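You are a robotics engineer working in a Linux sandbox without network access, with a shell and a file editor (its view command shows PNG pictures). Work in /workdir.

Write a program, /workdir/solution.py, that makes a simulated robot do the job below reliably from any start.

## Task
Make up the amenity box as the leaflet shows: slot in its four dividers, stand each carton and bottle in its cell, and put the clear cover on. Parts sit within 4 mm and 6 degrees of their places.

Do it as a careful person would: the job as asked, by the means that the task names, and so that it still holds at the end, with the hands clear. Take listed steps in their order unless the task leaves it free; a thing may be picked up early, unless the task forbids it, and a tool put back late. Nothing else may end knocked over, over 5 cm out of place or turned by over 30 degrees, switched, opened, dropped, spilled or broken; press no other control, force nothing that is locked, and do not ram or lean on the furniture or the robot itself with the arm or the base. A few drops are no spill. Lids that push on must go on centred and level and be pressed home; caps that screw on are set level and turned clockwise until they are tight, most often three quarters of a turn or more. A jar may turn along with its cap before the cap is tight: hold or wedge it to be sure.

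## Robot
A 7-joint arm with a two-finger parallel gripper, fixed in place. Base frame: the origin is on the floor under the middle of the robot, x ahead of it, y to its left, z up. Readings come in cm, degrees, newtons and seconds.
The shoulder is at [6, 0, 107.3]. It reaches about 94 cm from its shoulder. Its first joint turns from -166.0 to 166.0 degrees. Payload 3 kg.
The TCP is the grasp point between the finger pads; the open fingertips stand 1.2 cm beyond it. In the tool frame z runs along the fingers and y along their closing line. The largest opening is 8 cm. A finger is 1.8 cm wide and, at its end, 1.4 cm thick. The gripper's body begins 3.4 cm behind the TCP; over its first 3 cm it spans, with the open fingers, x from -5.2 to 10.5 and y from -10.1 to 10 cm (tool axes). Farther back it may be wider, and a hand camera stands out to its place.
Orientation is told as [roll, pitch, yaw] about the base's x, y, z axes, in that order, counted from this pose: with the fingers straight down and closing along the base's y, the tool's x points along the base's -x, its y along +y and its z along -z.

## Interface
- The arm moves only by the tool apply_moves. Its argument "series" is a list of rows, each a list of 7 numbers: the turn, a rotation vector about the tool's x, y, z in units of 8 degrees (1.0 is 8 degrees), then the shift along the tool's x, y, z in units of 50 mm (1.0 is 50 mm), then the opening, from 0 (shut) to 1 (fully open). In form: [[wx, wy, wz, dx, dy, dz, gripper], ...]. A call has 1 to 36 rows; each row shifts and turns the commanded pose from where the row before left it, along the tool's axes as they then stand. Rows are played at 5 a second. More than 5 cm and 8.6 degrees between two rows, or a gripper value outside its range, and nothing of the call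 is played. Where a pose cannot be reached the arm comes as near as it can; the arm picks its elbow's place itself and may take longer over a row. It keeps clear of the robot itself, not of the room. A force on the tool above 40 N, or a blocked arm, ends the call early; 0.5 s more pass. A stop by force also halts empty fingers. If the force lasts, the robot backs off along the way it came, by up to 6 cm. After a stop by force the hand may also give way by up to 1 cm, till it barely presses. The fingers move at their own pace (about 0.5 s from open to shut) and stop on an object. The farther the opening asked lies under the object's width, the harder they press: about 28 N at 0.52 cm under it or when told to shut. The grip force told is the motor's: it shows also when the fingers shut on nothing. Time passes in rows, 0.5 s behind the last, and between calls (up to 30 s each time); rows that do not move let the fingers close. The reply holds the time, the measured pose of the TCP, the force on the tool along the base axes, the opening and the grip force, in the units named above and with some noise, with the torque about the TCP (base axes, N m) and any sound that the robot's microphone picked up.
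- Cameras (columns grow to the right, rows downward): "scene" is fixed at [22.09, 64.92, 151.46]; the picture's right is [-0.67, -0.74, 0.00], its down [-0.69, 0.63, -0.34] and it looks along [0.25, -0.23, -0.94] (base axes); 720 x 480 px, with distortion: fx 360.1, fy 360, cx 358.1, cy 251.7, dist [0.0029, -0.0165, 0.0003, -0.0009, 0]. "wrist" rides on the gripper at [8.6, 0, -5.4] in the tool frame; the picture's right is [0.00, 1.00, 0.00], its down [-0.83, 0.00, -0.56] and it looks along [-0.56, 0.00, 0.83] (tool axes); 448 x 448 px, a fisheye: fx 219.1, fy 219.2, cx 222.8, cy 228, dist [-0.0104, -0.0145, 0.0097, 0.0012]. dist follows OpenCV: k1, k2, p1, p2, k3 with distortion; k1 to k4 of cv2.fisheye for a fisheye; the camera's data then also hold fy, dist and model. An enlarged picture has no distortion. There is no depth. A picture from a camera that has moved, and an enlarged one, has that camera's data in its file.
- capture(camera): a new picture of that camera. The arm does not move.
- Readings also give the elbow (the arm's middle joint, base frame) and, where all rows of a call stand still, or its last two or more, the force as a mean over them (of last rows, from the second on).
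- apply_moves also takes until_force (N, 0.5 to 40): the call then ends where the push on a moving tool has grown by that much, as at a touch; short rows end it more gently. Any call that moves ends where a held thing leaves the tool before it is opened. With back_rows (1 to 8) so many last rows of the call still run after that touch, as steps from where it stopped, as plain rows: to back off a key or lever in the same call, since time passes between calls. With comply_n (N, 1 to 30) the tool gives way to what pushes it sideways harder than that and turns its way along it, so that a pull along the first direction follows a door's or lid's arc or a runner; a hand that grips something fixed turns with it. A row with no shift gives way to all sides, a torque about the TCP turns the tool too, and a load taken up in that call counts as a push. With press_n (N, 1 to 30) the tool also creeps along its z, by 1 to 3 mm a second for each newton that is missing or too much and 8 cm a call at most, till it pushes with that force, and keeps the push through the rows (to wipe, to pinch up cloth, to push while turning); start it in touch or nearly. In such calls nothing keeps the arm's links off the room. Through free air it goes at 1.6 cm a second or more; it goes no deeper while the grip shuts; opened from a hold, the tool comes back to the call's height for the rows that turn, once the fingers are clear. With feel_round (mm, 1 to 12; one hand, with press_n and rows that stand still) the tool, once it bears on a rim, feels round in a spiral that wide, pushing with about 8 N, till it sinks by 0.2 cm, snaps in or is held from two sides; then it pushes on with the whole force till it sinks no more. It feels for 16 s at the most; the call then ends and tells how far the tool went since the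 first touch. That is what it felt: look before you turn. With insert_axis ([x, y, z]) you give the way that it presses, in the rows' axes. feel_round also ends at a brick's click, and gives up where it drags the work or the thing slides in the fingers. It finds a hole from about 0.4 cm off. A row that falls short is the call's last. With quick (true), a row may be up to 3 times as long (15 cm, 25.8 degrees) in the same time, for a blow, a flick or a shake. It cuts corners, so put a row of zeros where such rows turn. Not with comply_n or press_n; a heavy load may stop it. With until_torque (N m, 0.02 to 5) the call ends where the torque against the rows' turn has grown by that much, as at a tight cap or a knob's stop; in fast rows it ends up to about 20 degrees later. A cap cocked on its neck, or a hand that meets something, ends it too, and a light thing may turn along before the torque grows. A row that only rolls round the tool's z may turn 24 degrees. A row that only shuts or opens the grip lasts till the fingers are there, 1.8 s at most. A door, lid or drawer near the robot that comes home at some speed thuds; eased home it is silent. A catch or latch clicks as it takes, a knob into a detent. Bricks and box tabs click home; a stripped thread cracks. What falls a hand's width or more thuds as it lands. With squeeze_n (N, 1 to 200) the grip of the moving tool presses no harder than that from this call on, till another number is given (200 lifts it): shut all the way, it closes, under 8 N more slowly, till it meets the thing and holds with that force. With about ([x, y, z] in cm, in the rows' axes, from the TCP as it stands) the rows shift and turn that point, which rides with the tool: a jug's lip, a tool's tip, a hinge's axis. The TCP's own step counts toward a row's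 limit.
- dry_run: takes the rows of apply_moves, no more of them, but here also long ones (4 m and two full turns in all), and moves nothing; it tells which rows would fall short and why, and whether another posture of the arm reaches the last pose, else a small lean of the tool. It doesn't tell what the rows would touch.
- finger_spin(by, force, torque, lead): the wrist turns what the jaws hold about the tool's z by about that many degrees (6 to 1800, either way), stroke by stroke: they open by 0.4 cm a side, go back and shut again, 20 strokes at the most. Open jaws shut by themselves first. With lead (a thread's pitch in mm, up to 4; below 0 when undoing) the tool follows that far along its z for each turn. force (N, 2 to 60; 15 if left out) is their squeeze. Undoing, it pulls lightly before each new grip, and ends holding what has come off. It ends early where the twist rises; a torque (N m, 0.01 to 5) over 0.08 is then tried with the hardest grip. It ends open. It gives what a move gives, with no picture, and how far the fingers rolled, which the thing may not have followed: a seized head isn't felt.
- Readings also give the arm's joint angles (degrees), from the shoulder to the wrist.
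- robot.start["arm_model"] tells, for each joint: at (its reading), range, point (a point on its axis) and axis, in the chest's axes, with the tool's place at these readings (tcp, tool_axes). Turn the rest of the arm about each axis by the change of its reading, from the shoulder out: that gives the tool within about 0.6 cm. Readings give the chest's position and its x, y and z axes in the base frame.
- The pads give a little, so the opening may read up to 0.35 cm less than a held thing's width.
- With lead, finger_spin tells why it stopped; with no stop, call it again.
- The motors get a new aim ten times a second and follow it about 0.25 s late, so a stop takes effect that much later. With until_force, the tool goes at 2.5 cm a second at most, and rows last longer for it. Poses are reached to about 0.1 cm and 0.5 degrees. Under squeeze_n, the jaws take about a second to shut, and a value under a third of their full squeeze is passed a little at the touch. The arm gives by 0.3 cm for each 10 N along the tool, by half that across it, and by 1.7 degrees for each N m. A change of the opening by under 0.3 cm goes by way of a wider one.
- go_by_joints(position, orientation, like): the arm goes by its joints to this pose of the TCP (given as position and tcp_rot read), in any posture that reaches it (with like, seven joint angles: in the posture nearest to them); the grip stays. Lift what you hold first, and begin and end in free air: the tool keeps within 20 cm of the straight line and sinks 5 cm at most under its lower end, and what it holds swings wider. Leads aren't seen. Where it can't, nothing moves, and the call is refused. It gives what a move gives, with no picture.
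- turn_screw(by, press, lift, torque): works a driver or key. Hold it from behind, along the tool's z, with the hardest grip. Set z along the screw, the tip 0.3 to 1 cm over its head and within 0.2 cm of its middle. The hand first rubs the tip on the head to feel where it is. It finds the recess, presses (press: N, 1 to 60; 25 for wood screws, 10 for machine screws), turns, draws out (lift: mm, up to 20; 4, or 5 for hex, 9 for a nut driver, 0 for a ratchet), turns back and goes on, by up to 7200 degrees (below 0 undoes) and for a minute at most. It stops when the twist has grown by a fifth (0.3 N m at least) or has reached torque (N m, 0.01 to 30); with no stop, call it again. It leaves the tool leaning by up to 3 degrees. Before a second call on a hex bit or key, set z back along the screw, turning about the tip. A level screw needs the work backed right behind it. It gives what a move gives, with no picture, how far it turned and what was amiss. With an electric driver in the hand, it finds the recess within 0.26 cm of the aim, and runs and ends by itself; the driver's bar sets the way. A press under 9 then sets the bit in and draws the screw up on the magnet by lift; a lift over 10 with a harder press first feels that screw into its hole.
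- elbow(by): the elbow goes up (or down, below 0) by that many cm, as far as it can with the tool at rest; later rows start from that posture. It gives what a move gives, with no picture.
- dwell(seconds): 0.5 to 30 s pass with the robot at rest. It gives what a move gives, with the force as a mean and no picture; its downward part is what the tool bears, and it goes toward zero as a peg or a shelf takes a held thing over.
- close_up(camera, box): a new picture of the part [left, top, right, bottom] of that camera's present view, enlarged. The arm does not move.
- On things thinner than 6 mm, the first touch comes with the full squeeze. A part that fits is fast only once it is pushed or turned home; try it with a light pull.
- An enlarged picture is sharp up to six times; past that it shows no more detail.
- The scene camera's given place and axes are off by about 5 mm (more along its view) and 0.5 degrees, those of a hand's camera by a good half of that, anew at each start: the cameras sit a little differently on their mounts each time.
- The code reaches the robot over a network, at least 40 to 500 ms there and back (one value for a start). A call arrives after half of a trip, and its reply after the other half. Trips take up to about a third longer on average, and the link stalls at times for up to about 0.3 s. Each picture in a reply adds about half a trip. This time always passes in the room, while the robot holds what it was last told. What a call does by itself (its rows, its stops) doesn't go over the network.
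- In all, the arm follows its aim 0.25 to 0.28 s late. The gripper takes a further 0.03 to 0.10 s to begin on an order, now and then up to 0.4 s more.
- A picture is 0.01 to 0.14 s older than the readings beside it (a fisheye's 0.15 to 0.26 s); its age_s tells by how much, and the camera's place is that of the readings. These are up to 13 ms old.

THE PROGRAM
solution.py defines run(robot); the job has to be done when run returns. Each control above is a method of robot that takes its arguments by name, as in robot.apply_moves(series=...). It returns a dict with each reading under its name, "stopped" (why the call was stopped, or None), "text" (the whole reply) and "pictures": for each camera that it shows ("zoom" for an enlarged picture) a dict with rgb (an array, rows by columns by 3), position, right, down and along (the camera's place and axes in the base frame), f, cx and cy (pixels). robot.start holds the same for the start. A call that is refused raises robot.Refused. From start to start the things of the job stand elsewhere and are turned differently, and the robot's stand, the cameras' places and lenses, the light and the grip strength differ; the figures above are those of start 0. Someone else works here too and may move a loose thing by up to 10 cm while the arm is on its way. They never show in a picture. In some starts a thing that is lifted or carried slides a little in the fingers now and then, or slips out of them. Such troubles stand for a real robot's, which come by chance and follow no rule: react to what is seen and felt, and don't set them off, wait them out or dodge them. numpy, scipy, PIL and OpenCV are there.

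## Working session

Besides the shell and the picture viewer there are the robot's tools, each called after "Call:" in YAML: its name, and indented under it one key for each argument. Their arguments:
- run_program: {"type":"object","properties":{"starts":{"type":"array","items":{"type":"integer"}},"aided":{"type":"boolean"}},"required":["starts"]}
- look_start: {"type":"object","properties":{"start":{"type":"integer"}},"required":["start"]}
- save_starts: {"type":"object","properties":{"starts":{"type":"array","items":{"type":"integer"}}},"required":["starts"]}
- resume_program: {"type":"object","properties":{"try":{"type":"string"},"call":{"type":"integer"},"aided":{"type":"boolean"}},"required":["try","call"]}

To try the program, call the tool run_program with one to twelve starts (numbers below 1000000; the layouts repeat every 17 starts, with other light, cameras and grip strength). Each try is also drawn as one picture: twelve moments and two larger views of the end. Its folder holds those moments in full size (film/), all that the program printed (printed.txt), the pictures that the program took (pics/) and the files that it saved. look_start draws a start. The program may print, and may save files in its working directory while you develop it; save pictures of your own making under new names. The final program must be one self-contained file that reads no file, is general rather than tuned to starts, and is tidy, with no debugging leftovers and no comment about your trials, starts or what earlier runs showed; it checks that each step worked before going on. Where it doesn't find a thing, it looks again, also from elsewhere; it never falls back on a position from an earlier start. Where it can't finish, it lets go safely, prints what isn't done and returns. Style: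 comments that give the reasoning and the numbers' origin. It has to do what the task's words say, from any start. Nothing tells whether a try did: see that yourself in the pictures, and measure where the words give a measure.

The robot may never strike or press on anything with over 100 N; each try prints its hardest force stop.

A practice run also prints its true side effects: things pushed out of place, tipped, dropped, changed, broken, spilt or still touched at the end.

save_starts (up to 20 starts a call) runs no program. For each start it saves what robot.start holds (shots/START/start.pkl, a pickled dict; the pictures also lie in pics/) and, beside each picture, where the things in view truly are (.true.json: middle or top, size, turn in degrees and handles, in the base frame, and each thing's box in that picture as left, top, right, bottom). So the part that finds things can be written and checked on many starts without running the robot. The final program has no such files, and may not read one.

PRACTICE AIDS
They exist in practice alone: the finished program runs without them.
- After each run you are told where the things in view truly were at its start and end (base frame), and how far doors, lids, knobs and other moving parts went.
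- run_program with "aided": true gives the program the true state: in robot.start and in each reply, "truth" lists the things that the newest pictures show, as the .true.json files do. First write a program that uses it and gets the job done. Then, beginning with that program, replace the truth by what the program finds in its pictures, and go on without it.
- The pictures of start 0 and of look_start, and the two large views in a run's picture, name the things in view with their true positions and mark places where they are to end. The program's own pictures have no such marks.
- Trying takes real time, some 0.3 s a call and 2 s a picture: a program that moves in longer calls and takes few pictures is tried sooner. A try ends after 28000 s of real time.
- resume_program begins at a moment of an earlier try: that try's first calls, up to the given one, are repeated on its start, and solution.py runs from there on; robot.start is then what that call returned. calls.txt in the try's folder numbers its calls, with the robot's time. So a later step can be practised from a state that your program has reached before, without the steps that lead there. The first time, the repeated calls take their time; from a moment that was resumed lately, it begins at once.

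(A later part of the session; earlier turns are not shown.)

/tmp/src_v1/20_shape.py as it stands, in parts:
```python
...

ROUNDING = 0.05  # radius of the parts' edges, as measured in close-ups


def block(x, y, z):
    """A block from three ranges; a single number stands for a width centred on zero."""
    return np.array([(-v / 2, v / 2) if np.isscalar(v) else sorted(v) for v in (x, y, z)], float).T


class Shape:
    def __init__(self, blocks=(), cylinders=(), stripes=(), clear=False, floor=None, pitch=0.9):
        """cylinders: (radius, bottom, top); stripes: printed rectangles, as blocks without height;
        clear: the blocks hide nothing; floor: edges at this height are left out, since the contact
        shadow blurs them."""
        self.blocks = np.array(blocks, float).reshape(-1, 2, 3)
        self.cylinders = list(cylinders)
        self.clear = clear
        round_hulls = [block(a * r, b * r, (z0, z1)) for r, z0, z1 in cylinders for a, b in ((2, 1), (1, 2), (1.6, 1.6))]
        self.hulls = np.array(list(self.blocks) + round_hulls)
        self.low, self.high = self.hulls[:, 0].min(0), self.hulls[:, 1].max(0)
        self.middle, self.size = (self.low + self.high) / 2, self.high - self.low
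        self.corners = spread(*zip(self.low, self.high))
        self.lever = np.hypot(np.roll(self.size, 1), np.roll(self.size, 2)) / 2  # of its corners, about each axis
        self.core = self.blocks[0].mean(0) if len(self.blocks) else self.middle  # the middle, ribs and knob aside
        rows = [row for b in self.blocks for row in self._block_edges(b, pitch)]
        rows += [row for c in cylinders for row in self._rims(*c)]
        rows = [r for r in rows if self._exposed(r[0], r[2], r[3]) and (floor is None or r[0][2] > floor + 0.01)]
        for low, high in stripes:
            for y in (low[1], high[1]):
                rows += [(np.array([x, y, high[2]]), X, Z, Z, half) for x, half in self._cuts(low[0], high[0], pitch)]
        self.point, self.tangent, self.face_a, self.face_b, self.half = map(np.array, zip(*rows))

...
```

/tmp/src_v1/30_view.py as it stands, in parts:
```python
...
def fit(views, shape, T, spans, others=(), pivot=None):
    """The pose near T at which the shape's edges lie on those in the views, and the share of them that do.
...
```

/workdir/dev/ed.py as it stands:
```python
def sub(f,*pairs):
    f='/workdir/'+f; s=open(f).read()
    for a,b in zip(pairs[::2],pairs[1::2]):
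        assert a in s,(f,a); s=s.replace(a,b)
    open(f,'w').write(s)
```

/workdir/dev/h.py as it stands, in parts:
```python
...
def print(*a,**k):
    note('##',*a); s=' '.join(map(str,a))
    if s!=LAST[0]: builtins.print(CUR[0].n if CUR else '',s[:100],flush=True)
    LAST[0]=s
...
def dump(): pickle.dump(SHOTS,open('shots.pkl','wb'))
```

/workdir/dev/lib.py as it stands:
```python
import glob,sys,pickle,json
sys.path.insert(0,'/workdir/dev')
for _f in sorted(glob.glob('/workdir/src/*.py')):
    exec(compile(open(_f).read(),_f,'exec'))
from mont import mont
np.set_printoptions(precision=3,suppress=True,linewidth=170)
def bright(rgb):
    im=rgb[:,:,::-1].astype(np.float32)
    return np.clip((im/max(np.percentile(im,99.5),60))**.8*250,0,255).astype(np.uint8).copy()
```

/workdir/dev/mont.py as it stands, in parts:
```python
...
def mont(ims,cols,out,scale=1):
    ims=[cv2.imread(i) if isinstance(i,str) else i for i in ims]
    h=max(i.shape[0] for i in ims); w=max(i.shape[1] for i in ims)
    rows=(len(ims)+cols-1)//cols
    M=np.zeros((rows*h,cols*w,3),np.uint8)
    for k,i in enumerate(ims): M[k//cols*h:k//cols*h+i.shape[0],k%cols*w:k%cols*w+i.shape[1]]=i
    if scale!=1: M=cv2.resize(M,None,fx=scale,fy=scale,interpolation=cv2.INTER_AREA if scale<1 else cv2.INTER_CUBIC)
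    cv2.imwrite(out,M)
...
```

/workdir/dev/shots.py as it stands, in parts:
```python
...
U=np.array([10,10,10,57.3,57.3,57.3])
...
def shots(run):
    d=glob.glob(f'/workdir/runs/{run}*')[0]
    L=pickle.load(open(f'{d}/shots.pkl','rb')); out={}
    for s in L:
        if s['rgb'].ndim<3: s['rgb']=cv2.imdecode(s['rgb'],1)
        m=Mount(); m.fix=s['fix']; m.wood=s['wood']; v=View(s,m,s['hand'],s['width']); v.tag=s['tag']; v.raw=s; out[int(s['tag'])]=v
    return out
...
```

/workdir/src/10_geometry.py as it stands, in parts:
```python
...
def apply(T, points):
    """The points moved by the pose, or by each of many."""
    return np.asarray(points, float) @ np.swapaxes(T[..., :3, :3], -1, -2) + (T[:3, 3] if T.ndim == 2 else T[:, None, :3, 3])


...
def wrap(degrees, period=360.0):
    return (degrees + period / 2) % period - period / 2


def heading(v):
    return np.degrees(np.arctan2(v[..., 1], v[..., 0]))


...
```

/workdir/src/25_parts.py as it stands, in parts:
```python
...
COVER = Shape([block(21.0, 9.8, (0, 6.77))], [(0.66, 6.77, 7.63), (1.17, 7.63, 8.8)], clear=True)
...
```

Call:
run_program:
  starts: [69,74,80,84]
  aided: true

```text
start 69: the program ran to its end; ended at 990 s after 499 calls; force stops 0; side effects: lotion on the floor; picture: runs/030_start69/film.png
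truly, at the start (base frame, cm): amenity box middle [50.1, 48.5, 81.7], turned -32.0 degrees; plain long divider middle [34.3, 65.2, 82.2], turned 47.0 degrees; grooved long divider middle [37.0, 62.8, 82.2], turned 47.0 degrees; short divider middle [36.1, 56.8, 82.2], turned 47.0 degrees; short divider middle [42.8, 64.2, 82.2], turned 47.0 degrees; dental kit carton middle [89.4, 36.5, 82.0], turned -43.0 degrees; dental kit carton middle [66.2, 32.5, 82.0], turned 50.0 degrees; shower cap carton middle [87.9, 28.5, 82.3], turned -171.0 degrees; sewing kit carton middle [73.8, 30.9, 82.3], turned 27.0 degrees; lotion bottle middle [76.2, 21.8, 82.9], turned -40.0 degrees; lotion bottle middle [74.8, 13.7, 82.9], turned -19.0 degrees; clear cover middle [25.8, 70.9, 84.4], turned 42.0 degrees
truly, at the end (base frame, cm): amenity box middle [50.1, 48.4, 81.7], turned -32.0 degrees; plain long divider middle [50.9, 49.9, 82.8], turned -32.0 degrees; grooved long divider middle [49.7, 47.7, 82.8], turned -32.0 degrees; short divider middle [45.7, 48.2, 82.8], turned 57.0 degrees; short divider middle [51.3, 44.7, 82.8], turned 58.0 degrees; dental kit carton middle [51.6, 50.9, 83.2], turned 148.0 degrees; dental kit carton middle [50.3, 48.8, 83.2], turned 148.0 degrees; shower cap carton middle [43.3, 50.0, 83.5], turned -36.0 degrees; sewing kit carton middle [48.6, 46.4, 83.5], turned 148.0 degrees; lotion bottle middle [39.0, 20.0, 1.3], turned -66.0 degrees; lotion bottle middle [52.9, 43.7, 84.1], turned 38.0 degrees; clear cover middle [25.8, 71.0, 84.4], turned 42.0 degrees; divider rack middle [36.9, 62.8, 80.8], turned -43.0 degrees
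truly, parts that move: top amenity cupboard drawer slides from 0 (shut) to 308 (open) mm: 0 at the start, 0 to 0 on the way, 0 at the end; left amenity cupboard door turns from 0 (shut) to 108 (open) degrees: 0 at the start, 0 to 0 on the way, 0 at the end; right amenity cupboard door turns from 0 (shut) to 108 (open) degrees: 0 at the start, 0 to 0 on the way, 0 at the end; middle amenity cupboard drawer slides from 0 (shut) to 308 (open) mm: 0 at the start, 0 to 0 on the way, 0 at the end
192 Setback: the blue dental kit is no longer where it was
368 Setback: the right bottle slipped out of the fingers
394 Setback: the right bottle is nowhere to be seen
499 Not in place: right bottle, cover.

start 74: the program ran to its end; ended at 823 s after 358 calls; force stops 0; side effects: none; picture: runs/030_start74/film.png
truly, at the start (base frame, cm): amenity box middle [51.9, 54.9, 81.7], turned -124.0 degrees; plain long divider middle [37.9, 69.9, 82.2], turned 43.0 degrees; grooved long divider middle [40.4, 67.2, 82.2], turned 43.0 degrees; short divider middle [39.0, 61.3, 82.2], turned 43.0 degrees; short divider middle [46.3, 68.2, 82.2], turned 43.0 degrees; dental kit carton middle [60.4, 40.7, 82.0], turned -99.0 degrees; dental kit carton middle [78.4, 44.5, 82.0], turned -45.0 degrees; shower cap carton middle [75.4, 33.5, 82.3], turned -167.0 degrees; sewing kit carton middle [78.4, 26.5, 82.3], turned -115.0 degrees; lotion bottle middle [65.6, 27.3, 82.9], turned -157.0 degrees; lotion bottle middle [68.6, 35.9, 82.9], turned -32.0 degrees; clear cover middle [25.8, 78.7, 84.4], turned 39.0 degrees
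truly, at the end (base frame, cm): amenity box middle [51.9, 54.9, 81.7], turned -124.0 degrees; plain long divider middle [53.3, 53.8, 82.8], turned 56.0 degrees; grooved long divider middle [51.2, 55.3, 82.8], turned -124.0 degrees; short divider middle [51.9, 59.3, 82.8], turned 146.0 degrees; short divider middle [48.1, 53.7, 82.8], turned 145.0 degrees; dental kit carton middle [54.4, 53.2, 83.2], turned -124.0 degrees; dental kit carton middle [52.3, 54.6, 83.2], turned -124.0 degrees; shower cap carton middle [53.6, 61.7, 83.5], turned -124.0 degrees; sewing kit carton middle [50.0, 56.5, 83.5], turned -125.0 degrees; lotion bottle middle [45.3, 49.4, 84.1], turned -130.0 degrees; lotion bottle middle [47.2, 52.1, 84.1], turned -21.0 degrees; clear cover middle [51.8, 55.0, 85.6], turned 56.0 degrees; divider rack middle [40.3, 67.3, 80.8], turned -47.0 degrees; leaflet middle [65.6, 72.2, 94.3], turned -44.0 degrees
truly, parts that move: top amenity cupboard drawer slides from 0 (shut) to 308 (open) mm: 0 at the start, 0 to 0 on the way, 0 at the end; left amenity cupboard door turns from 0 (shut) to 108 (open) degrees: 0 at the start, 0 to 0 on the way, 0 at the end; middle amenity cupboard drawer slides from 0 (shut) to 308 (open) mm: 0 at the start, 0 to 0 on the way, 0 at the end
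358 The box is made up.

start 80: the program ran to its end; ended at 679 s after 371 calls; force stops 0; side effects: none; picture: runs/030_start80/film.png
truly, at the start (base frame, cm): amenity box middle [48.2, -43.3, 81.7], turned 76.0 degrees; plain long divider middle [66.2, -27.5, 82.2], turned -44.0 degrees; grooved long divider middle [63.7, -30.1, 82.2], turned -44.0 degrees; short divider middle [57.8, -29.1, 82.2], turned -44.0 degrees; short divider middle [65.0, -36.0, 82.2], turned -44.0 degrees; dental kit carton middle [38.5, -56.2, 82.0], turned -45.0 degrees; dental kit carton middle [32.4, -84.2, 82.0], turned -128.0 degrees; shower cap carton middle [16.9, -72.5, 82.3], turned -41.0 degrees; sewing kit carton middle [34.9, -64.5, 82.3], turned -84.0 degrees; lotion bottle middle [29.1, -75.0, 82.9], turned 67.0 degrees; lotion bottle middle [20.6, -57.9, 82.9], turned 84.0 degrees; clear cover middle [75.7, -24.4, 84.4], turned -47.0 degrees; divider rack middle [63.8, -30.0, 80.8], turned -134.0 degrees
truly, at the end (base frame, cm): amenity box middle [48.3, -43.3, 81.7], turned 76.0 degrees; plain long divider middle [46.6, -42.9, 82.8], turned 76.0 degrees; grooved long divider middle [49.1, -43.6, 82.8], turned 76.0 degrees; short divider middle [51.4, -41.0, 82.8], turned -14.0 degrees; dental kit carton middle [45.5, -42.6, 83.2], turned 76.0 degrees; dental kit carton middle [47.8, -43.2, 83.2], turned 76.0 degrees; shower cap carton middle [49.0, -50.6, 83.5], turned 76.0 degrees; sewing kit carton middle [50.6, -44.3, 83.5], turned 76.0 degrees; lotion bottle middle [51.8, -39.3, 84.1], turned 143.0 degrees; lotion bottle middle [52.5, -36.1, 84.1], turned 146.0 degrees; clear cover middle [48.3, -43.5, 85.6], turned -105.0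 degrees; divider rack middle [63.8, -30.0, 80.8], turned -134.0 degrees; leaflet middle [63.9, -58.2, 94.3], turned -135.0 degrees
truly, parts that move: top amenity cupboard drawer slides from 0 (shut) to 308 (open) mm: 0 at the start, 0 to 0 on the way, 0 at the end; left amenity cupboard door turns from 0 (shut) to 108 (open) degrees: 0 at the start, 0 to 0 on the way, 0 at the end; middle amenity cupboard drawer slides from 0 (shut) to 308 (open) mm: 0 at the start, 0 to 0 on the way, 0 at the end
254 Setback: the sewing kit is no longer where it was
371 The box is made up.

start 84: the program ran to its end; ended at 949 s after 503 calls; force stops 0; side effects: none; picture: runs/030_start84/film.png
truly, at the start (base frame, cm): amenity box middle [44.7, 59.2, 81.7], turned 135.0 degrees; plain long divider middle [23.1, 74.8, 82.2], turned 39.0 degrees; grooved long divider middle [25.4, 71.9, 82.2], turned 39.0 degrees; short divider middle [23.6, 66.2, 82.2], turned 39.0 degrees; short divider middle [31.4, 72.4, 82.2], turned 39.0 degrees; dental kit carton middle [37.7, 49.3, 82.0], turned 118.0 degrees; dental kit carton middle [55.6, 44.9, 82.0], turned 34.0 degrees; shower cap carton middle [72.8, 54.0, 82.3], turned 99.0 degrees; sewing kit carton middle [59.3, 34.0, 82.3], turned -3.0 degrees; lotion bottle middle [70.7, 39.4, 82.9], turned 90.0 degrees; lotion bottle middle [67.6, 31.2, 82.9], turned -180.0 degrees; clear cover middle [15.8, 82.2, 84.4], turned 49.0 degrees
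truly, at the end (base frame, cm): amenity box middle [44.7, 59.2, 81.7], turned 135.0 degrees; plain long divider middle [43.5, 57.9, 82.8], turned 135.0 degrees; grooved long divider middle [45.3, 59.8, 82.8], turned 135.0 degrees; short divider middle [49.1, 58.4, 82.8], turned 46.0 degrees; dental kit carton middle [42.5, 57.1, 83.2], turned 135.0 degrees; dental kit carton middle [44.4, 58.8, 83.2], turned 135.0 degrees; shower cap carton middle [51.3, 56.2, 83.5], turned 135.0 degrees; sewing kit carton middle [46.7, 60.7, 83.5], turned 135.0 degrees; lotion bottle middle [40.7, 66.6, 84.1], turned 85.0 degrees; lotion bottle middle [43.1, 64.3, 84.1], turned -150.0 degrees; clear cover middle [44.6, 59.3, 85.6], turned -44.0 degrees; divider rack middle [25.4, 71.9, 80.8], turned -51.0 degrees; leaflet middle [54.7, 74.5, 94.3], turned -45.0 degrees
truly, parts that move: top amenity cupboard drawer slides from 0 (shut) to 308 (open) mm: 0 at the start, 0 to 0 on the way, 0 at the end; left amenity cupboard door turns from 0 (shut) to 108 (open) degrees: 0 at the start, 0 to 0 on the way, 0 at the end; middle amenity cupboard drawer slides from 0 (shut) to 308 (open) mm: 0 at the start, 0 to 0 on the way, 0 at the end
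218 Setback: there is no clear way for the hand
320 Setback: the right bottle slipped out of the fingers
464 Setback: the cover does not go into the box as it is held
503 The box is made up.
```

```bash
cd /workdir; cat > dev/lg.sh <<'E'
#!/bin/bash
# lg.sh RUN from to
awk -v a=$2 -v b=$3 '$1>=a && $1<=b' /workdir/runs/*$1/log.txt | sed 's/  */ /g; s/-0\. /0 /g; s/0\. /0 /g' | cut -c1-${4:-170}
E
chmod +x dev/lg.sh; dev/lg.sh 030_start69 150 215; echo; dev/lg.sh 030_start69 358 400; echo;  dev/lg.sh 030_start84 205 240; dev/lg.sh 030_start84 310 503
```

```text
 152 closed 2.25 of 2.30
 156 load 0.91 0.91 [0 -0.3 -0.1 -0.1 -0.1 0.1]
 158 set down [ 0.5 -0.3 0.3] [-1. -0.2 -0.3]
 168 locate sewing 0.72 [68.8 25.3 0.1] [0 0 10.]
 168 -> [68.8 25.3 2.4] [0 0.1 10 ]
 168 MOVE blue dental kit [6.4 0.4 3.8] w2.6/4.4 [-29.1 10.2] [-29.1 10.2] None [ 0 0 1.]
 170 sight blue de 0.81 0.90 [ 0.2 -2. 0 0 0 1. ]
 172 reach [ 0.6 -0.6 -2.3] [-0.4 -0.2 0.2]
 174 closed 2.25 of 2.56
 178 load 0.40 0.45 [ 0.3 0.8 0.2 -0.1 0.6 -0.6] [-4.3 0.5 5.5 0.1 12.4 -1. ]
 180 set down [ 0.1 -0.1 3.9] [-0.2 0.1 0.1]
 190 locate blue de 0.55 [84.1 3.8 1.8] [0 -9. -3.]
 190 -> [82.8 2.4 1.3] [0 9.7 2.3]
 190 MOVE blue dental kit [0 1. 2.] w4.0/5.8 [13.3 0 ] [ 0 -0.] None [0 1. 0.]
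 192 sight blue de 0.48 0.89 [-0.1 -0.2 0.7 0 0 0 ]
 192 ## Setback: the blue dental kit is no longer where it was
 200 locate blue de 0.64 [84.1 3.9 1. ] [0 10 1.]
 200 -> [82.8 2.4 1.2] [0 10 0.8]
 200 MOVE blue dental kit [0 0.7 2. ] w4.0/5.8 [ 5.1 36.8] [ 0 -53.] None [-1. 0 0.]
 202 sight blue de 0.83 0.94 [-0.4 0 0 0 -0.1 0 ]
 204 reach [ 1.9 -0.1 -1.1] [ 0 -0.6 0.6]
 206 closed 4.03 of 4.00
 210 load 0.94 0.95 [-0.9 -0.3 3.3 -0.1 0.1 0.1]
 212 set down [-0.2 -1.2 0.2] [-0.2 -0.4 0.7]

 358 look_in 0.77 0.51 [ 0.5 -1.2 0.2 0.1 -0.1 0 ] [1.4 0.4 0.2]
 358 == left bottle True 706.1
 358 MOVE right bottle [0 0 5.6] w2.1/3.9 [0 -0.] [0 0.] box [0 0 1.]
 360 sight right b 0.75 0.54 [ 0.2 0.5 0 0 0 0 ]
 362 reach [-0.9 -2.5 0.3] [-0.4 0.1 0.1]
 364 closed 2.01 of 2.10
 367 STOP stopped in row 21: the held thing left the tool; the commanded pose is now the measured on
 367 SOUND None
 367 SLIP right bottle [56.4 41.1 9.7] 726.4
 368 SOUND None
 368 ## Setback: the right bottle slipped out of the fingers
 376 locate right b 0.00 [52.3 45.3 1.5] [-3. 8. 6.]
 394 ## Setback: the right bottle is nowhere to be seen

 208 box 0.75 [0 0.3 0.3]
 211 look_in 0.85 0.90 [-0.7 -3.5 0.6 -4.6 0 -0.1] [3.1 2.2 1.4]
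 211 == green dental kit True 323.7
 211 MOVE shower cap [-2.2 0 2.9] w2.8/4.6 [ -8.7 -18.8] [ -8.7 -18.8] None [0 0 1.]
 213 sight shower 0.85 0.89 [ 2.9 0.1 0 0 0 0 ]
 217 closed 2.21 of 2.80
 218 ## Setback: there is no clear way for the hand
 218 MOVE shower cap [-2.1 0 2.9] w2.2/2.2 [ -8.6 -19. ] [ 0 -19.1] None [0 0 1.]
 220 load 0.93 0.95 [-1.2 0 -1.5 0.1 0.1 0.3]
 222 set down [-1. -0.1 0.8] [ 0.2 -0.1 1.1]
 232 locate shower 0.75 [63.7 46.8 0.1] [ 0 0 10.]
 232 -> [63.7 46.8 2.4] [ 0 0 10.]
 232 MOVE shower cap [0 0 4.3] w2.3/4.1 [0 -0.] [0 0.] box [0 0 1.]
 234 sight shower 0.84 0.92 [ 0.2 0.8 0 0 0 0.1]
 238 closed 2.22 of 2.30
 310 look_in 0.74 0.50 [ 0.2 -1.4 0.5 0 0.1 0 ] [0.9 1.1 0.5]
 310 == left bottle True 519.2
 310 MOVE right bottle [0 0 5.6] w2.1/3.9 [0 0.] [0 0.] box [0 0 1.]
 312 sight right b 0.77 0.49 [ 0.1 1.9 0 0 0 0 ]
 314 reach [1.5 1.8 0.2] [-0.1 0.3 -0.2]
 316 closed 2.02 of 2.10
 319 STOP stopped in row 11: the held thing left the tool; the commanded pose is now the measured on
 319 SLIP right bottle [61.7 47.6 8.4] 535.4
 320 ## Setback: the right bottle slipped out of the fingers
 328 locate right b 0.54 [67.8 42.6 1.4] [5. 9. 0.]
 328 -> [70.7 42.8 1.4] [10 0 0.1]
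 328 MOVE right bottle [0.3 0 2.7] w2.7/4.5 [ 0 -30.3] [0 60.] None [ 0 0 -1.]
 331 sight right b 0.70 0.31 [ 0 -1.2 -0.5 -0.2 0 0 ]
 335 closed 2.55 of 2.66
 337 STOP stopped in row 3: the held thing left the tool; the commanded pose is now the measured one
 337 SLIP right bottle [67.5 42.7 9.4] 587.6
 338 ## Setback: the right bottle slipped out of the fingers
 346 locate right b 0.55 [64.4 43.8 1.3] [4. 9. 0.]
 346 -> [67.4 43.7 1.3] [10 0 0.]
 346 MOVE right bottle [0.3 0 2.7] w2.7/4.5 [ 0 -30.2] [0 60.] None [ 0 0 -1.]
 348 sight right b 0.63 0.28 [0 -0.7 0.5 -0.1 0 0 ]
 352 closed 2.58 of 2.66
 356 load 0.88 0.89 [-1.6 0 0 0 -0.1 0 ]
 358 set down [-0.7 -0.7 -0.6] [ 0 -0.2 3.4]
 368 locate right b 0.40 [59.3 36.5 5.9] [ 0 0 -10.]
 368 -> [59.3 36.5 3. ] [ 0.1 0 -10 ]
 368 MOVE right bottle [0 0.2 2.7] w2.7/4.5 [ -0.4 -37. ] [ 0 53.] None [0 1. 0.]
 370 sight right b 0.72 0.38 [-0.9 -1. 0 0 0 0 ]
 372 reach [ 0.2 -1.2 1.7] [ 0.2 -0.5 -0.6]
 374 closed 2.57 of 2.66
 379 load 0.90 0.91 [-0.1 0 -1. 0 0.4 0 ]
 381 set down [ 0.4 -0.1 1.7] [ 0.7 -0.3 0.4]
 391 locate right b 0.55 [57.4 38.9 1.4] [ 0 10 -0.]
 391 -> [59.5 36.8 1.4] [10 0 -0.]
 391 MOVE right bottle [0.2 0 5.5] w2.1/3.9 [ 0 -20.1] [ 0 70.] box [0 0 1.]
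 393 sight right b 0.76 0.49 [0 0 -0.5 0 0 0 ]
 397 closed 2.04 of 2.10
 401 load 0.88 0.91 [-1.1 0.2 0.1 -0.1 0.5 -0.1]
 402 box 0.68 [-0.7 0.5 0 ]
 405 load 0.90 0.91 [-0.6 -0.1 0.4 0 -0.1 0 ]
 406 box 0.63 [ 0.3 -1. 0.4]
 409 load 0.91 0.91 [-0.3 -0.1 0.2 0 -0.1 0 ]
 409 slide 0.00 high 0.04 0.05 [ 0.4 0.8 -1.1]
 410 end [-0.6 0.8 0.6] [ 0.5 -0.5 1.1]
 414 box 0.81 [ 0.2 0.3 -0.3]
 417 look_in 0.78 0.45 [-0.5 0.1 0.1 0 0.1 0 ] [0.4 0.2 0.1]
 417 == right bottle True 781.6
 417 MOVE cover [0 0 8.6] w2.3/4.1 [ 0 -10.] [ 0 -10.] box [ 0 0 1.]
 419 sight cover 0.58 0.78 [-0.6 -1.8 0 0 0 0 ]
 423 closed 2.32 of 2.34
 427 load 0.70 0.71 [-1.4 -0.5 0.8 0.1 -0.3 0.6]
 428 box 0.60 [-0.1 0.5 0.1]
 431 load 0.70 0.69 [-0.3 0.7 0.1 0.4 0.4 0.1]
 432 box 0.49 [ 0.2 -0.4 0.2]
 435 stop [-0.3 -0.7 -2.6] [-0.04, 0.01, 0.02]
 436 stop [-0.1 -0.1 -2.3] [-0.03, -0.01, -0.04]
 437 load 0.65 0.65 [ 0.3 -0.1 0 -0.8 -1.1 -0.3]
 437 slide 0.00 high 0.40 0.83 [-0.1 -0.1 -2.3]
 440 load 0.59 0.65 [-1.1 0 0.8 0.3 0.3 0.6] [ 0.1 -0.3 0.2 -0.2 0.2 0 ]
 441 box 0.58 [-0.2 5.7 0.6]
 444 stop [-0.1 0.2 -1.9] [-0.02, -0.02, 0.03]
 445 stop [-0.6 0.5 -2.5] [-0.02, -0.05, -0.02]
 446 load 0.65 0.69 [ 0.9 -0.4 -1.4 1. 0.3 -0.7] [ 2.3 -0.3 -1.4 -0.7 -2.1 -0.7]
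 446 slide 0.00 high 0.58 0.87 [-0.6 0.5 -2.5]
 449 load 0.67 0.66 [-0.2 0 0 0 0.2 -0.1]
 450 box 0.52 [ 0.1 0.3 -0.3]
 453 stop [-0.1 0.2 -2.5] [-0.02, -0.05, -0.05]
 454 stop [ 0.5 0 -1.1] [0.05, -0.04, 0.05]
 455 load 0.62 0.64 [ 0.5 0.7 0.1 0 -0.6 0.4]
 455 slide 0.00 high 0.67 0.91 [ 0.5 0 -1.1]
 458 load 0.60 0.64 [ 0.6 0.2 -0.6 0.2 0.9 -0.5] [-0.1 0 0.1 0.1 0.2 0 ]
 459 box 0.57 [-0.1 -5.3 -0.8]
 462 stop [ 0.4 -1.4 -1.7] [0.07, -0.03, -0.04]
 463 stop [ 0.7 0.5 -1.8] [0.05, 0.03, 0.01]
 464 load 0.67 0.69 [-1. -0.4 0.3 0 -0.4 -0.1]
 464 slide 0.00 high 0.76 0.94 [ 0.7 0.5 -1.8]
 464 ## Setback: the cover does not go into the box as it is held
 464 MOVE cover [0.2 0.1 8.6] w2.3/2.3 [ 1.3 -10.2] [ 1.3 -9.8] box [0 0 1.]
 466 load 0.67 0.69 [ 0 -0.7 0.1 -0.2 0.3 0 ]
 467 box 0.64 [-0.3 -0.1 -0.3]
 470 load 0.66 0.66 [-0.4 0.4 0.1 0.5 0.4 0.2]
 471 box 0.70 [-0.1 -0.2 0.2]
 474 stop [ 0 -0.9 -1.3] [-0.05, 0.03, -0.01]
 475 stop [-0.1 -0.2 -2.6] [-0.02, 0.0, 0.0]
 476 load 0.64 0.63 [-0.1 -0.2 0.3 0.2 0.1 0 ]
 476 slide 0.00 high 0.86 0.89 [-0.1 -0.2 -2.6]
 479 load 0.63 0.64 [ 0.7 0.3 -0.3 -1.1 -0.8 0.2]
 480 box 0.68 [ 0.1 0 0 ]
 483 stop [-0.7 -0.5 -1.9] [-0.01, 0.02, 0.04]
 484 stop [-1.2 1. -2.9] [0.02, 0.04, -0.03]
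 485 load 0.58 0.61 [ 0.9 -0.6 -0.3 -0.1 -0.7 -0.7] [0 0 -0.1 0.3 5.5 -0.6]
 485 slide 0.00 high 0.56 0.80 [-1.2 1. -2.9]
 488 load 0.68 0.69 [-0.5 -0.4 0.3 0.1 -0.5 0.1]
 489 box 0.60 [ 0.1 -0.2 0.2]
 493 load 0.66 0.67 [0 -0.2 0 -0.1 0.1 -0.1]
 493 slide 0.00 high -0.05 -0.02 [-0.1 0 -2.5]
 494 end [1. 1.2 0.3] [-0.7 -0.8 -2.1]
 495 pressed [0.9 0.8 0.2] [ 0.4 -0.3 -2. ]
 499 box 0.58 [-0.1 1.1 -0.5]
 502 look_in 0.69 0.64 [ 1.4 -0.2 0 0 0.1 0.7] [2.3 2.6 0.2]
 502 == cover True 945.8
 503 ## The box is made up.
```

```bash
cd /workdir; grep -A14 "PACK cover\|MOVE cover" runs/024*/log.txt runs/030_start{74,80}/log.txt | grep -v "sight\|closed\|reach" | sed 's/runs.//; s/.log.txt.//; s/  */ /g' | cut -c1-130 | grep "box\|slide\|stop\|end\|load"; cd dev; python3 shots.py 030_start84 3 0.95 427 428 431 432 441 -432; cp a.png b.png; python3 shots.py 030_start69 3 0.95 170 177 178;  python3 -c "
import cv2,numpy as np
a=cv2.imread('a.png');b=cv2.imread('b.png');cv2.imwrite('a.png',np.vstack([b,a]))"
```

```text
024_start52 350 load 0.71 0.73 [-0.1 -0.3 0.5 -0.1 -0.2 -0.1]
024_start52 351 box 0.58 [ 0. -0.5 -0.3]
024_start52 354 load 0.69 0.70 [-0.8 0.2 0.1 0. 0.5 0. ]
024_start52 355 box 0.59 [-0.1 -0.4 0.3]
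024_start52 359 load 0.78 0.78 [-0.4 0. -0. 0.1 0.5 -0. ]
024_start52 359 slide 0.00 high -0.13 -0.01 [-0.5 0.5 -2.5]
024_start52 360 end [-0.1 -0.3 1.9] [ 0.1 1.2 -1.4]
024_start52 365 box 0.70 [0. 0.5 0.1]
024_start53 326 load 0.76 0.76 [-0.2 0.2 0.9 0.2 0.1 -0. ]
024_start53 327 box 0.61 [ 0.4 0.6 -0.1]
024_start53 330 load 0.76 0.76 [ 0.1 -0.1 -0.1 -0.1 -0.1 0. ]
024_start53 331 box 0.61 [-0.1 0.3 -0. ]
024_start53 335 load 0.81 0.81 [-0. -0. -0.2 0. -0.1 0. ]
024_start53 335 slide 0.00 high 0.06 0.11 [ 0.5 0.3 -3. ]
024_start53 336 end [-1. 0.2 1.7] [ 0.3 0.2 -1.7]
024_start53 341 box 0.55 [ 0.1 -1.4 -0. ]
024_start54 329 load 0.61 0.65 [ 0.8 -0.8 2.7 0.2 -0.5 1. ] [ 0.9 -0.5 3.3 0. -0.5 1.1]
024_start54 330 box 0.62 [0. 0.6 0. ]
024_start54 333 load 0.65 0.67 [-0.5 -0.3 0.6 -0.2 0.5 -0.1]
024_start54 334 box 0.62 [ 0.2 -0. 0. ]
024_start54 338 load 0.73 0.73 [-1.2 0.4 0.3 0.2 0.9 -0.2]
024_start54 338 slide 0.00 high -0.24 0.03 [ 0. 0.4 -2.5]
024_start54 339 end [-1.1 -0.7 1.8] [-0.1 -0.3 -2. ]
024_start54 344 box 0.66 [ 1. 0.4 -0. ]
024_start55 315 STOP stopped in row 2: the held thing left the tool; the commanded pose is now the measured one
024_start55 315 ## cover: the move was stopped: stopped in row 2: the held thing left the tool; the commanded pose is now the meas
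024_start55 331 load 0.68 0.69 [ 0.7 -0.7 0.9 -0.1 -0.2 -0.2]
024_start55 332 box 0.65 [-0.1 1.2 -0.3]
024_start55 335 load 0.80 0.79 [-0.9 -0.9 0.9 0.1 -0.1 -0.1]
024_start55 336 box 0.63 [ 0.4 -0.4 0.4]
024_start55 340 load 0.75 0.74 [ 1.2 0.5 -0.5 -0.1 0.2 -0.3]
024_start55 340 slide 0.00 high -0.12 -0.04 [ 0.3 -0.4 -2.9]
024_start55 341 end [-0.1 -0.1 1.8] [ 0. 0.5 -2.4]
024_start55 346 box 0.58 [ 0.1 -1.5 0. ]
024_start57 355 load 0.72 0.69 [-0.8 -0.8 0.7 0.3 -0. -0. ]
024_start57 356 box 0.68 [ 0.4 0.1 -0. ]
024_start57 359 load 0.73 0.74 [-0.1 -0.1 0.1 -0.2 -0. -0.1]
024_start57 360 box 0.51 [-0.5 1.6 -0.5]
024_start57 364 load 0.67 0.70 [ 0.2 0.2 -0. -0. -0. -0.1]
024_start57 364 slide 0.00 high -0.12 -0.06 [ 0.7 0.3 -1.5]
024_start57 365 end [-0.6 -1.2 1.8] [ 0.7 -1.5 -2.7]
024_start57 370 box 0.64 [ 0.3 -0.2 -0.1]
030_start74 329 MOVE cover [0. 0. 8.6] w2.3/4.1 [ -0. -10.] [ 0. -10.] box [ 0. -0. 1.]
030_start74 339 load 0.71 0.70 [-0.5 -1.3 0.6 0.2 0.2 -0. ]
030_start74 340 box 0.66 [0.1 0.7 0.2]
030_start74 343 load 0.71 0.72 [ 0.3 -0.2 -0. -0.2 -0.2 0. ]
030_start74 344 box 0.52 [-0.2 -2. -0.3]
030_start74 348 load 0.66 0.67 [-0.1 -0.1 0.1 -0.1 0.1 -0. ]
030_start74 348 slide 0.00 high -0.10 -0.04 [ 1.1 0. -3.3]
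030_start74 349 end [-0.1 1.5 -0.3] [ 0.2 -1.3 -2.1]
030_start74 354 box 0.57 [-0.3 1.5 0.1]
030_start74 358 ## The box is made up.
030_start80 341 MOVE cover [0. 0. 8.5] w2.3/4.1 [0. 0.] [-0. -0.] box [-0. -0. 1.]
030_start80 351 load 0.71 0.72 [-0.1 -0.1 0.4 0. -0.1 -0.1]
030_start80 352 box 0.58 [-0.2 -0.8 -0.7]
030_start80 355 load 0.69 0.69 [-0.4 0.1 0.1 -0. 0.4 -0. ]
030_start80 356 box 0.62 [-0.1 -0.1 -0. ]
030_start80 359 stop [ 0.9 0.3 -2.4] [-0.01, -0.02, 0.0]
030_start80 361 load 0.75 0.76 [ 0.2 0.1 -0.1 -0.1 1.2 0.1]
030_start80 361 slide 0.00 high -0.07 0.19 [ 1. 0.4 -2.5]
030_start80 362 end [-1.6 1. 0.4] [ 0.5 0.4 -3. ]
030_start80 367 box 0.46 [-0.2 0.3 -0. ]
```

View /workdir/dev/a.png

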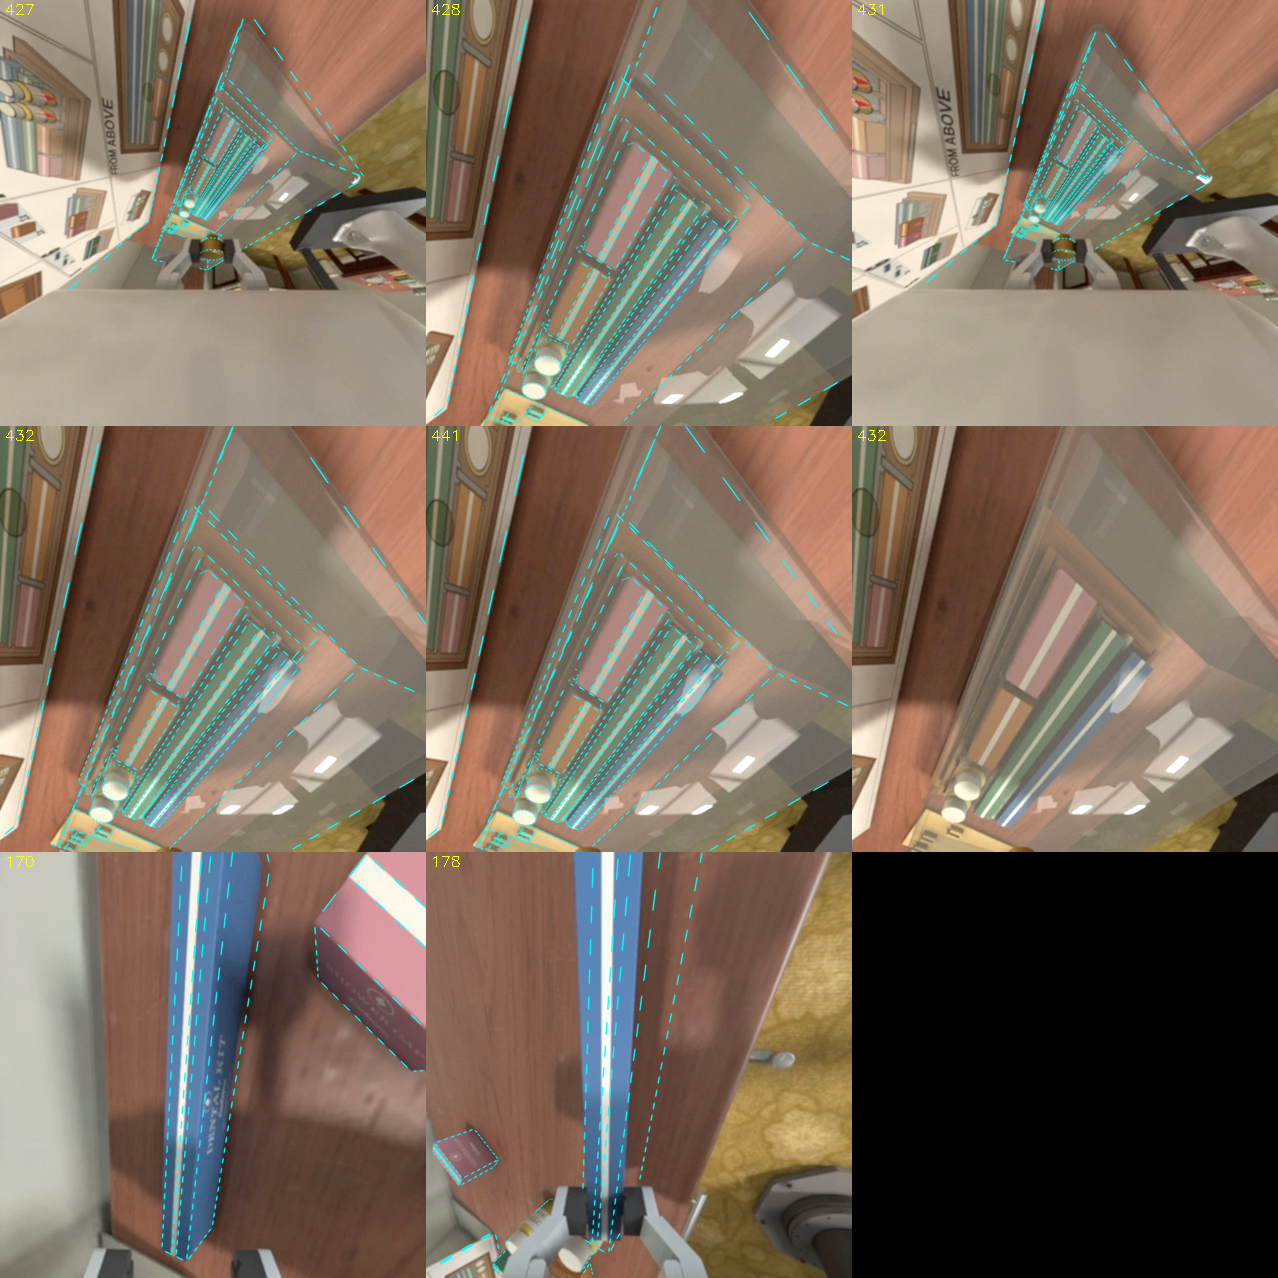

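```bash
cd /workdir/dev; cat > t47.py <<'E'
from shots import *
S=shots(sys.argv[1]); 
first=True
for k in sorted(S):
    v=S[k]; ld=v.raw['load']; tr=v.raw['truth']
    if not ld or ld[0]!=10 or not tr: continue
    by={t['name']:t for t in tr}
    if first: print(by.get('clear cover')); first=False
    if 'clear cover' not in by or 'amenity box' not in by: print(k,'-'); continue
    B=v.raw['things'][1][0]; C=v.hand@ld[1]; tb,tc=by['amenity box'],by['clear cover']
    R=B[:3,:3].T
    print(k,'box err',(R@(apply(B,[0,0,1.7])-tb['centre'])*10).round(1),round(wrap(heading(B[:3,0])-tb['yaw'],180),1),' cover err',(R@(apply(C,[0,0,4.4])-tc['centre'])*10).round(1),round(wrap(heading(C[:3,0])-tc['yaw'],180),1),' true rel',(R@(np.array(tc['centre'])-tb['centre'])*10).round(1),round(wrap(tc['yaw']-tb['yaw'],180),1))
E
python3 t47.py 030_start84
```

```text
{'name': 'clear cover', 'centre': [44.9, 59.1, 94.1], 'size': [21.2, 10.0, 8.8], 'yaw': 136.0, 'tilt': 0, 'foot_top_z': [89.7, 98.5]}
427 box err [-0.6 -0.5 -1.2] 0.5  cover err [-2.4 -0.4 -0.7] -0.5  true rel [ -2.1  -0.7 124. ] 1.0
428 box err [-0.6 -0.5 -1.2] 0.5  cover err [-0.6  0.1 -1.2] -1.1  true rel [ -2.1  -0.7 124. ] 1.0
431 box err [-0.8 -0.1 -1.2] 0.6  cover err [ 0.1  0.4 -1.8] -1.1  true rel [ -0.   0. 107.] 2.0
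432 box err [-0.8 -0.1 -1.2] 0.6  cover err [-0.1  0.8 -1.7] -1.3  true rel [ -0.   0. 107.] 2.0
437 box err [-0.6 -0.4 -1.2] 0.7  cover err [-1.2  0.6 -1.1] -1.3  true rel [ 0.7 -2.1 60. ] 2.0
440 box err [-0.6 -0.4 -1.2] 0.7  cover err [-0.   0.9 -1.8] -1.3  true rel [ -0.   -2.8 106. ] 2.0
441 box err [-0.6 -0.4 -1.2] 0.7  cover err [ 0.9  1.1 -2.5] -1.9  true rel [ -0.   -2.8 106. ] 2.0
446 box err [-0.7  5.3 -1.2] 1.4  cover err [ 0.7  1.3 -2.2] -1.6  true rel [-2.  5. 61.] 3.0
449 box err [-0.7  5.3 -1.2] 1.4  cover err [-0.3  0.1 -0.9] -0.6  true rel [ -0.6   5.  106. ] 2.0
450 box err [-0.7  5.3 -1.2] 1.4  cover err [-0.1  0.2 -0.8] -0.5  true rel [ -0.6   5.  106. ] 2.0
455 box err [-0.7  5.6 -1.2] 1.1  cover err [ 0.2 -0.1 -1.2] -1.0  true rel [-1.3  4.3 62. ] 2.0
458 box err [-0.7  5.6 -1.2] 1.1  cover err [-0.6  0.1 -0.9] -1.9  true rel [ -0.6   5.  105. ] 3.0
459 box err [-0.7  5.6 -1.2] 1.1  cover err [-1.8 -0.6 -0.2] -1.5  true rel [ -0.6   5.  105. ] 3.0
464 box err [-0.7  0.3 -1.2] 0.3  cover err [-1.4  0.2 -0.6] -0.7  true rel [-0.7  0.7 62. ] 1.0
466 box err [-0.7  0.3 -1.2] 0.3  cover err [-1.2  0.8 -0.5] -1.0  true rel [  2.8   1.4 122. ] 1.0
467 box err [-0.7  0.3 -1.2] 0.3  cover err [-1.2  1.5 -0.9] -0.9  true rel [  2.8   1.4 122. ] 1.0
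470 box err [-1.   0.2 -1.2] 0.0  cover err [-1.2  1.2 -0.8] -0.9  true rel [ -0.   -1.4 105. ] 1.0
471 box err [-1.   0.2 -1.2] 0.0  cover err [-1.3  1.  -0.7] -1.1  true rel [ -0.   -1.4 105. ] 1.0
476 box err [-1.1 -0.  -1.2] 0.2  cover err [-1.   0.2 -1.2] -0.7  true rel [ 0.7 -0.7 63. ] 1.0
479 box err [-1.1 -0.  -1.2] 0.2  cover err [-1.5  1.  -1.8] -1.8  true rel [  0.7  -0.7 106. ] 2.0
480 box err [-1.1 -0.  -1.2] 0.2  cover err [-0.7  0.2 -1.6] -1.8  true rel [  0.7  -0.7 106. ] 2.0
485 box err [-1.  -0.  -1.2] 0.3  cover err [-0.8 -0.4 -1.5] -0.8  true rel [-0.  0. 61.] 1.0
488 box err [-1.  -0.  -1.2] 0.3  cover err [-0.5  0.9 -1.3] -0.6  true rel [ -0.   -1.4 106. ] 1.0
489 box err [-1.  -0.  -1.2] 0.3  cover err [-1.5  0.8 -0.6] -0.8  true rel [ -0.   -1.4 105. ] 1.0
493 box err [-0.9 -0.3 -1.2] 0.4  cover err [-1.8  0.7 -0.6] -0.8  true rel [ 1.4 -0.  53. ] 1.0
```

```bash
cd /workdir/dev; python3 t47.py 030_start80 | tail -5;python3 t47.py 030_start74 | tail -5; python3 shots.py 030_start84 3 1.15 -419 -431 -502; cp a.png b.png; python3 shots.py 030_start80 3 1.15 -343 -355 -361;  python3 -c "
import cv2,numpy as np
a=cv2.imread('a.png');b=cv2.imread('b.png');cv2.imwrite('a.png',np.vstack([b,a]))"
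```

```text
351 box err [-0.6  0.2  0.2] -0.2  cover err [0.5 1.1 0.2] 0.0  true rel [ -1.7  -1.5 124. ] 0.0
352 box err [-0.6  0.2  0.2] -0.2  cover err [ 0.4  0.9 -0.1] 0.1  true rel [ -1.7  -1.5 124. ] 0.0
355 box err [-0.8 -0.6  0.2] -0.8  cover err [-0.3  0.4 -0.7] 0.3  true rel [ -0.7  -1.2 107. ] -1.0
356 box err [-0.8 -0.6  0.2] -0.8  cover err [-0.3  0.3 -0.8] 0.3  true rel [ -0.7  -1.2 107. ] -1.0
361 box err [-0.8 -0.7  0.2] -0.9  cover err [ 0.5  0.1 -0.3] 0.0  true rel [-1.9 -0.5 55. ] -1.0
339 box err [ 0.6  0.6 -0.8] 0.2  cover err [ 1.1  1.4 -0.4] 0.3  true rel [  0.3  -2.2 123. ] 0.0
340 box err [ 0.6  0.6 -0.8] 0.2  cover err [-0.2  2.  -0.8] 0.3  true rel [  0.3  -2.2 123. ] 0.0
343 box err [ 0.6  1.3 -0.8] 0.4  cover err [-0.3  1.9 -1. ] 0.3  true rel [  0.6  -0.8 107. ] 0.0
344 box err [ 0.6  1.3 -0.8] 0.4  cover err [-0.2  2.  -0.9] 0.3  true rel [  0.6  -0.8 107. ] 0.0
348 box err [ 0.4 -0.7 -0.8] 0.2  cover err [-0.   2.3 -1.5] 0.3  true rel [ 1.1 -1.7 54. ] 0.0
```

View /workdir/dev/a.png

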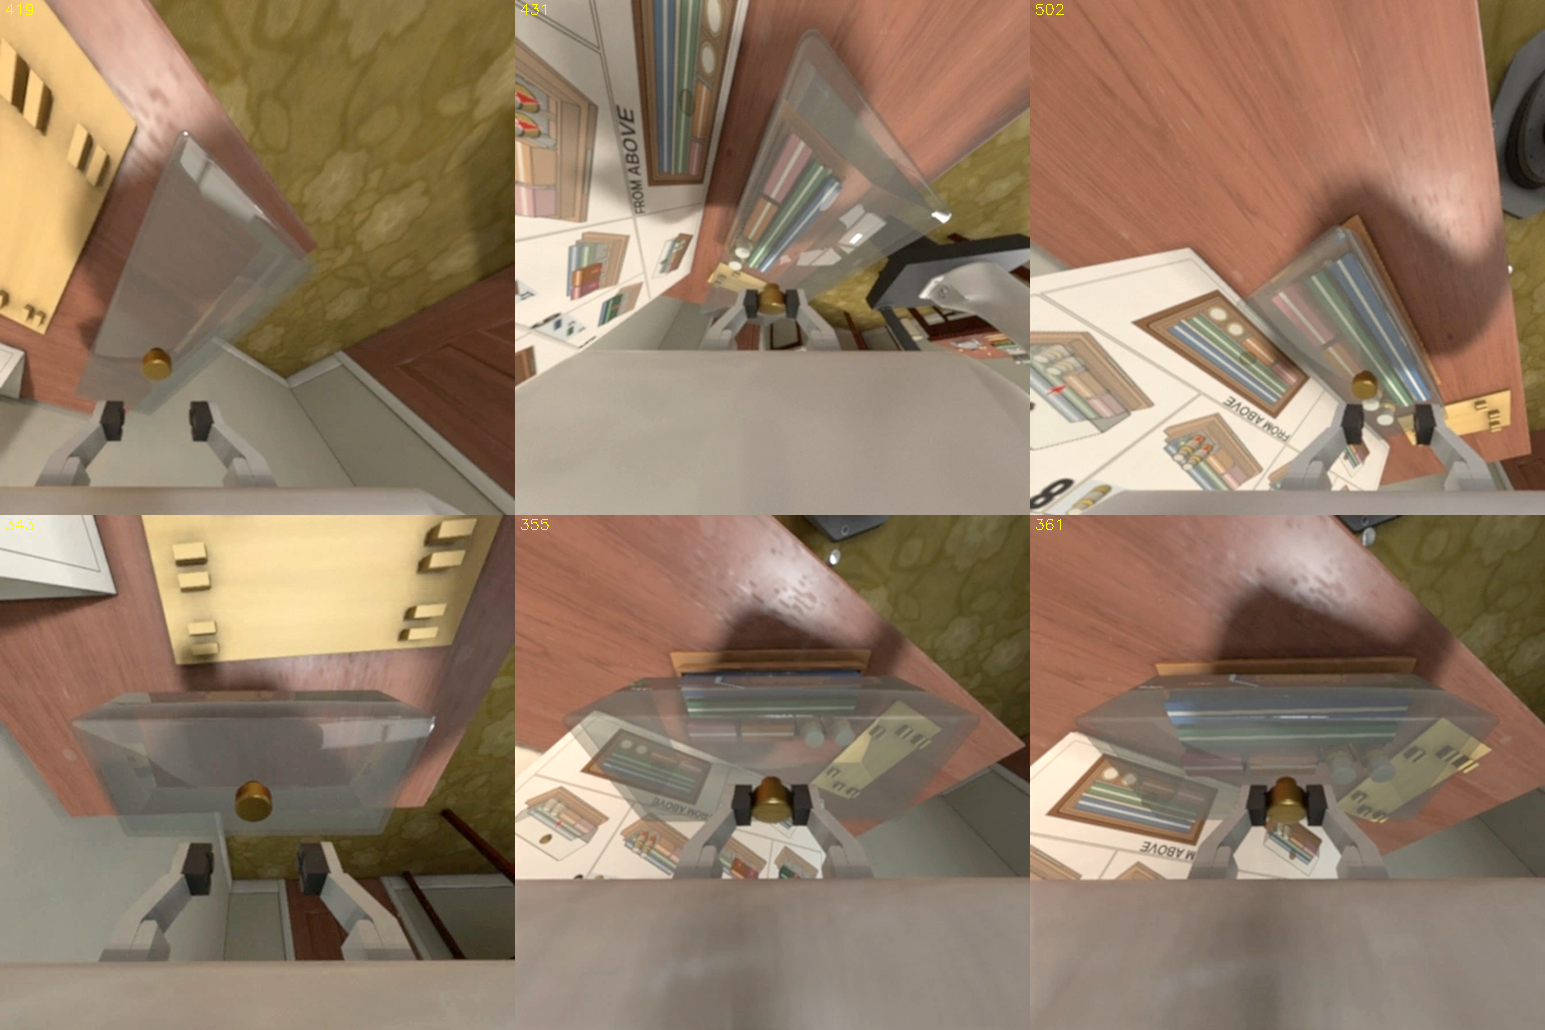

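```bash
cd /workdir; cat > /tmp/p1.py <<'E'
import sys; sys.path.insert(0,'/workdir/dev')
from ed import sub
sub('src/20_shape.py','''ROUNDING = 0.05  # radius of the parts' edges, as measured in close-ups


''','','floor=None, pitch=0.9):','floor=None, pitch=0.9, rounding=0.05):',
'''        shadow blurs them."""''','''        shadow blurs them; pitch: the length of an edge's pieces; rounding: its radius, as measured in close-ups."""''',
'self.clear = clear','self.clear, self.rounding = clear, rounding','ROUNDING','self.rounding')
E
python3 /tmp/p1.py; cd dev; cat > t48.py <<'E'
from shots import *
import lib
V=[]
for run in ['030_start74','030_start80','030_start84']:
    S=shots(run); ks=sorted(S); held=[k for k in ks if S[k].raw['load'] and S[k].raw['load'][0]==10]
    pre=ks[ks.index(held[0])-1]; post=[k for k in ks if k>held[-1]]
    for k in [pre]+held[:1]+held[2:3]+held[4:5]+post[-2:]:
        v=S[k]; T=v.hand@v.raw['load'][1] if v.raw['load'] else v.raw['things'][-1][0]
        V.append((run[-2:],k,v,T))
pickle.dump([(a,k) for a,k,_,_ in V],open('/tmp/x.pkl','wb'))
def sc(L,W,H,r):
    sh=Shape([block(L,W,(0,H))],COVER.cylinders,clear=True,rounding=r); out=[]
    for a,k,v,T in V:
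        F,s=fit([v],sh,T,(.2,.2,.1,.3,.3,1.5)); out.append(s)
    return np.array(out)
for L,W,H,r in [(21,9.8,6.77,.05),(21.2,10,6.8,.05),(21.2,10,6.8,.15),(21.2,10,6.8,.3),(21.2,10,6.8,.45),(21.1,9.9,6.8,.15),(21.1,9.9,6.8,.3),(21,9.8,6.8,.15),(21,9.8,6.8,.3)]:
    s=sc(L,W,H,r); print(L,W,H,r,s.mean().round(3),s.reshape(3,-1).mean(0).round(2),flush=True)
E
python3 t48.py; python3 - <<'E'
import sys; sys.argv=['x']; sys.path.insert(0,'/workdir/dev')
from shots import *
S=shots('030_start84'); T=shots('030_start80'); U=shots('030_start74')
f=lambda v,x,y,w:cv2.resize(bright(v.rgb[y:y+w,x:x+w]),(500,500),interpolation=cv2.INTER_CUBIC)
mont([f(S[432],150,0,298),f(S[419],120,100,180),f(S[502],170,180,180),f(T[355],20,110,180),f(T[343],250,130,160),f(U[max(U)],130,130,220)],3,'/workdir/dev/a.png')
E
```

```text
21 9.8 6.77 0.05 0.625 [0.65 0.65 0.64 0.57 0.59 0.65]
21.2 10 6.8 0.05 0.607 [0.65 0.6  0.62 0.58 0.58 0.63]
21.2 10 6.8 0.15 0.581 [0.61 0.58 0.58 0.55 0.57 0.6 ]
21.2 10 6.8 0.3 0.541 [0.56 0.53 0.55 0.49 0.54 0.58]
21.2 10 6.8 0.45 0.52 [0.52 0.51 0.52 0.5  0.51 0.55]
21.1 9.9 6.8 0.15 0.593 [0.61 0.6  0.59 0.55 0.59 0.62]
21.1 9.9 6.8 0.3 0.557 [0.56 0.56 0.55 0.52 0.57 0.59]
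21 9.8 6.8 0.15 0.6 [0.61 0.61 0.6  0.55 0.59 0.64]
21 9.8 6.8 0.3 0.557 [0.55 0.56 0.55 0.52 0.57 0.58]
```

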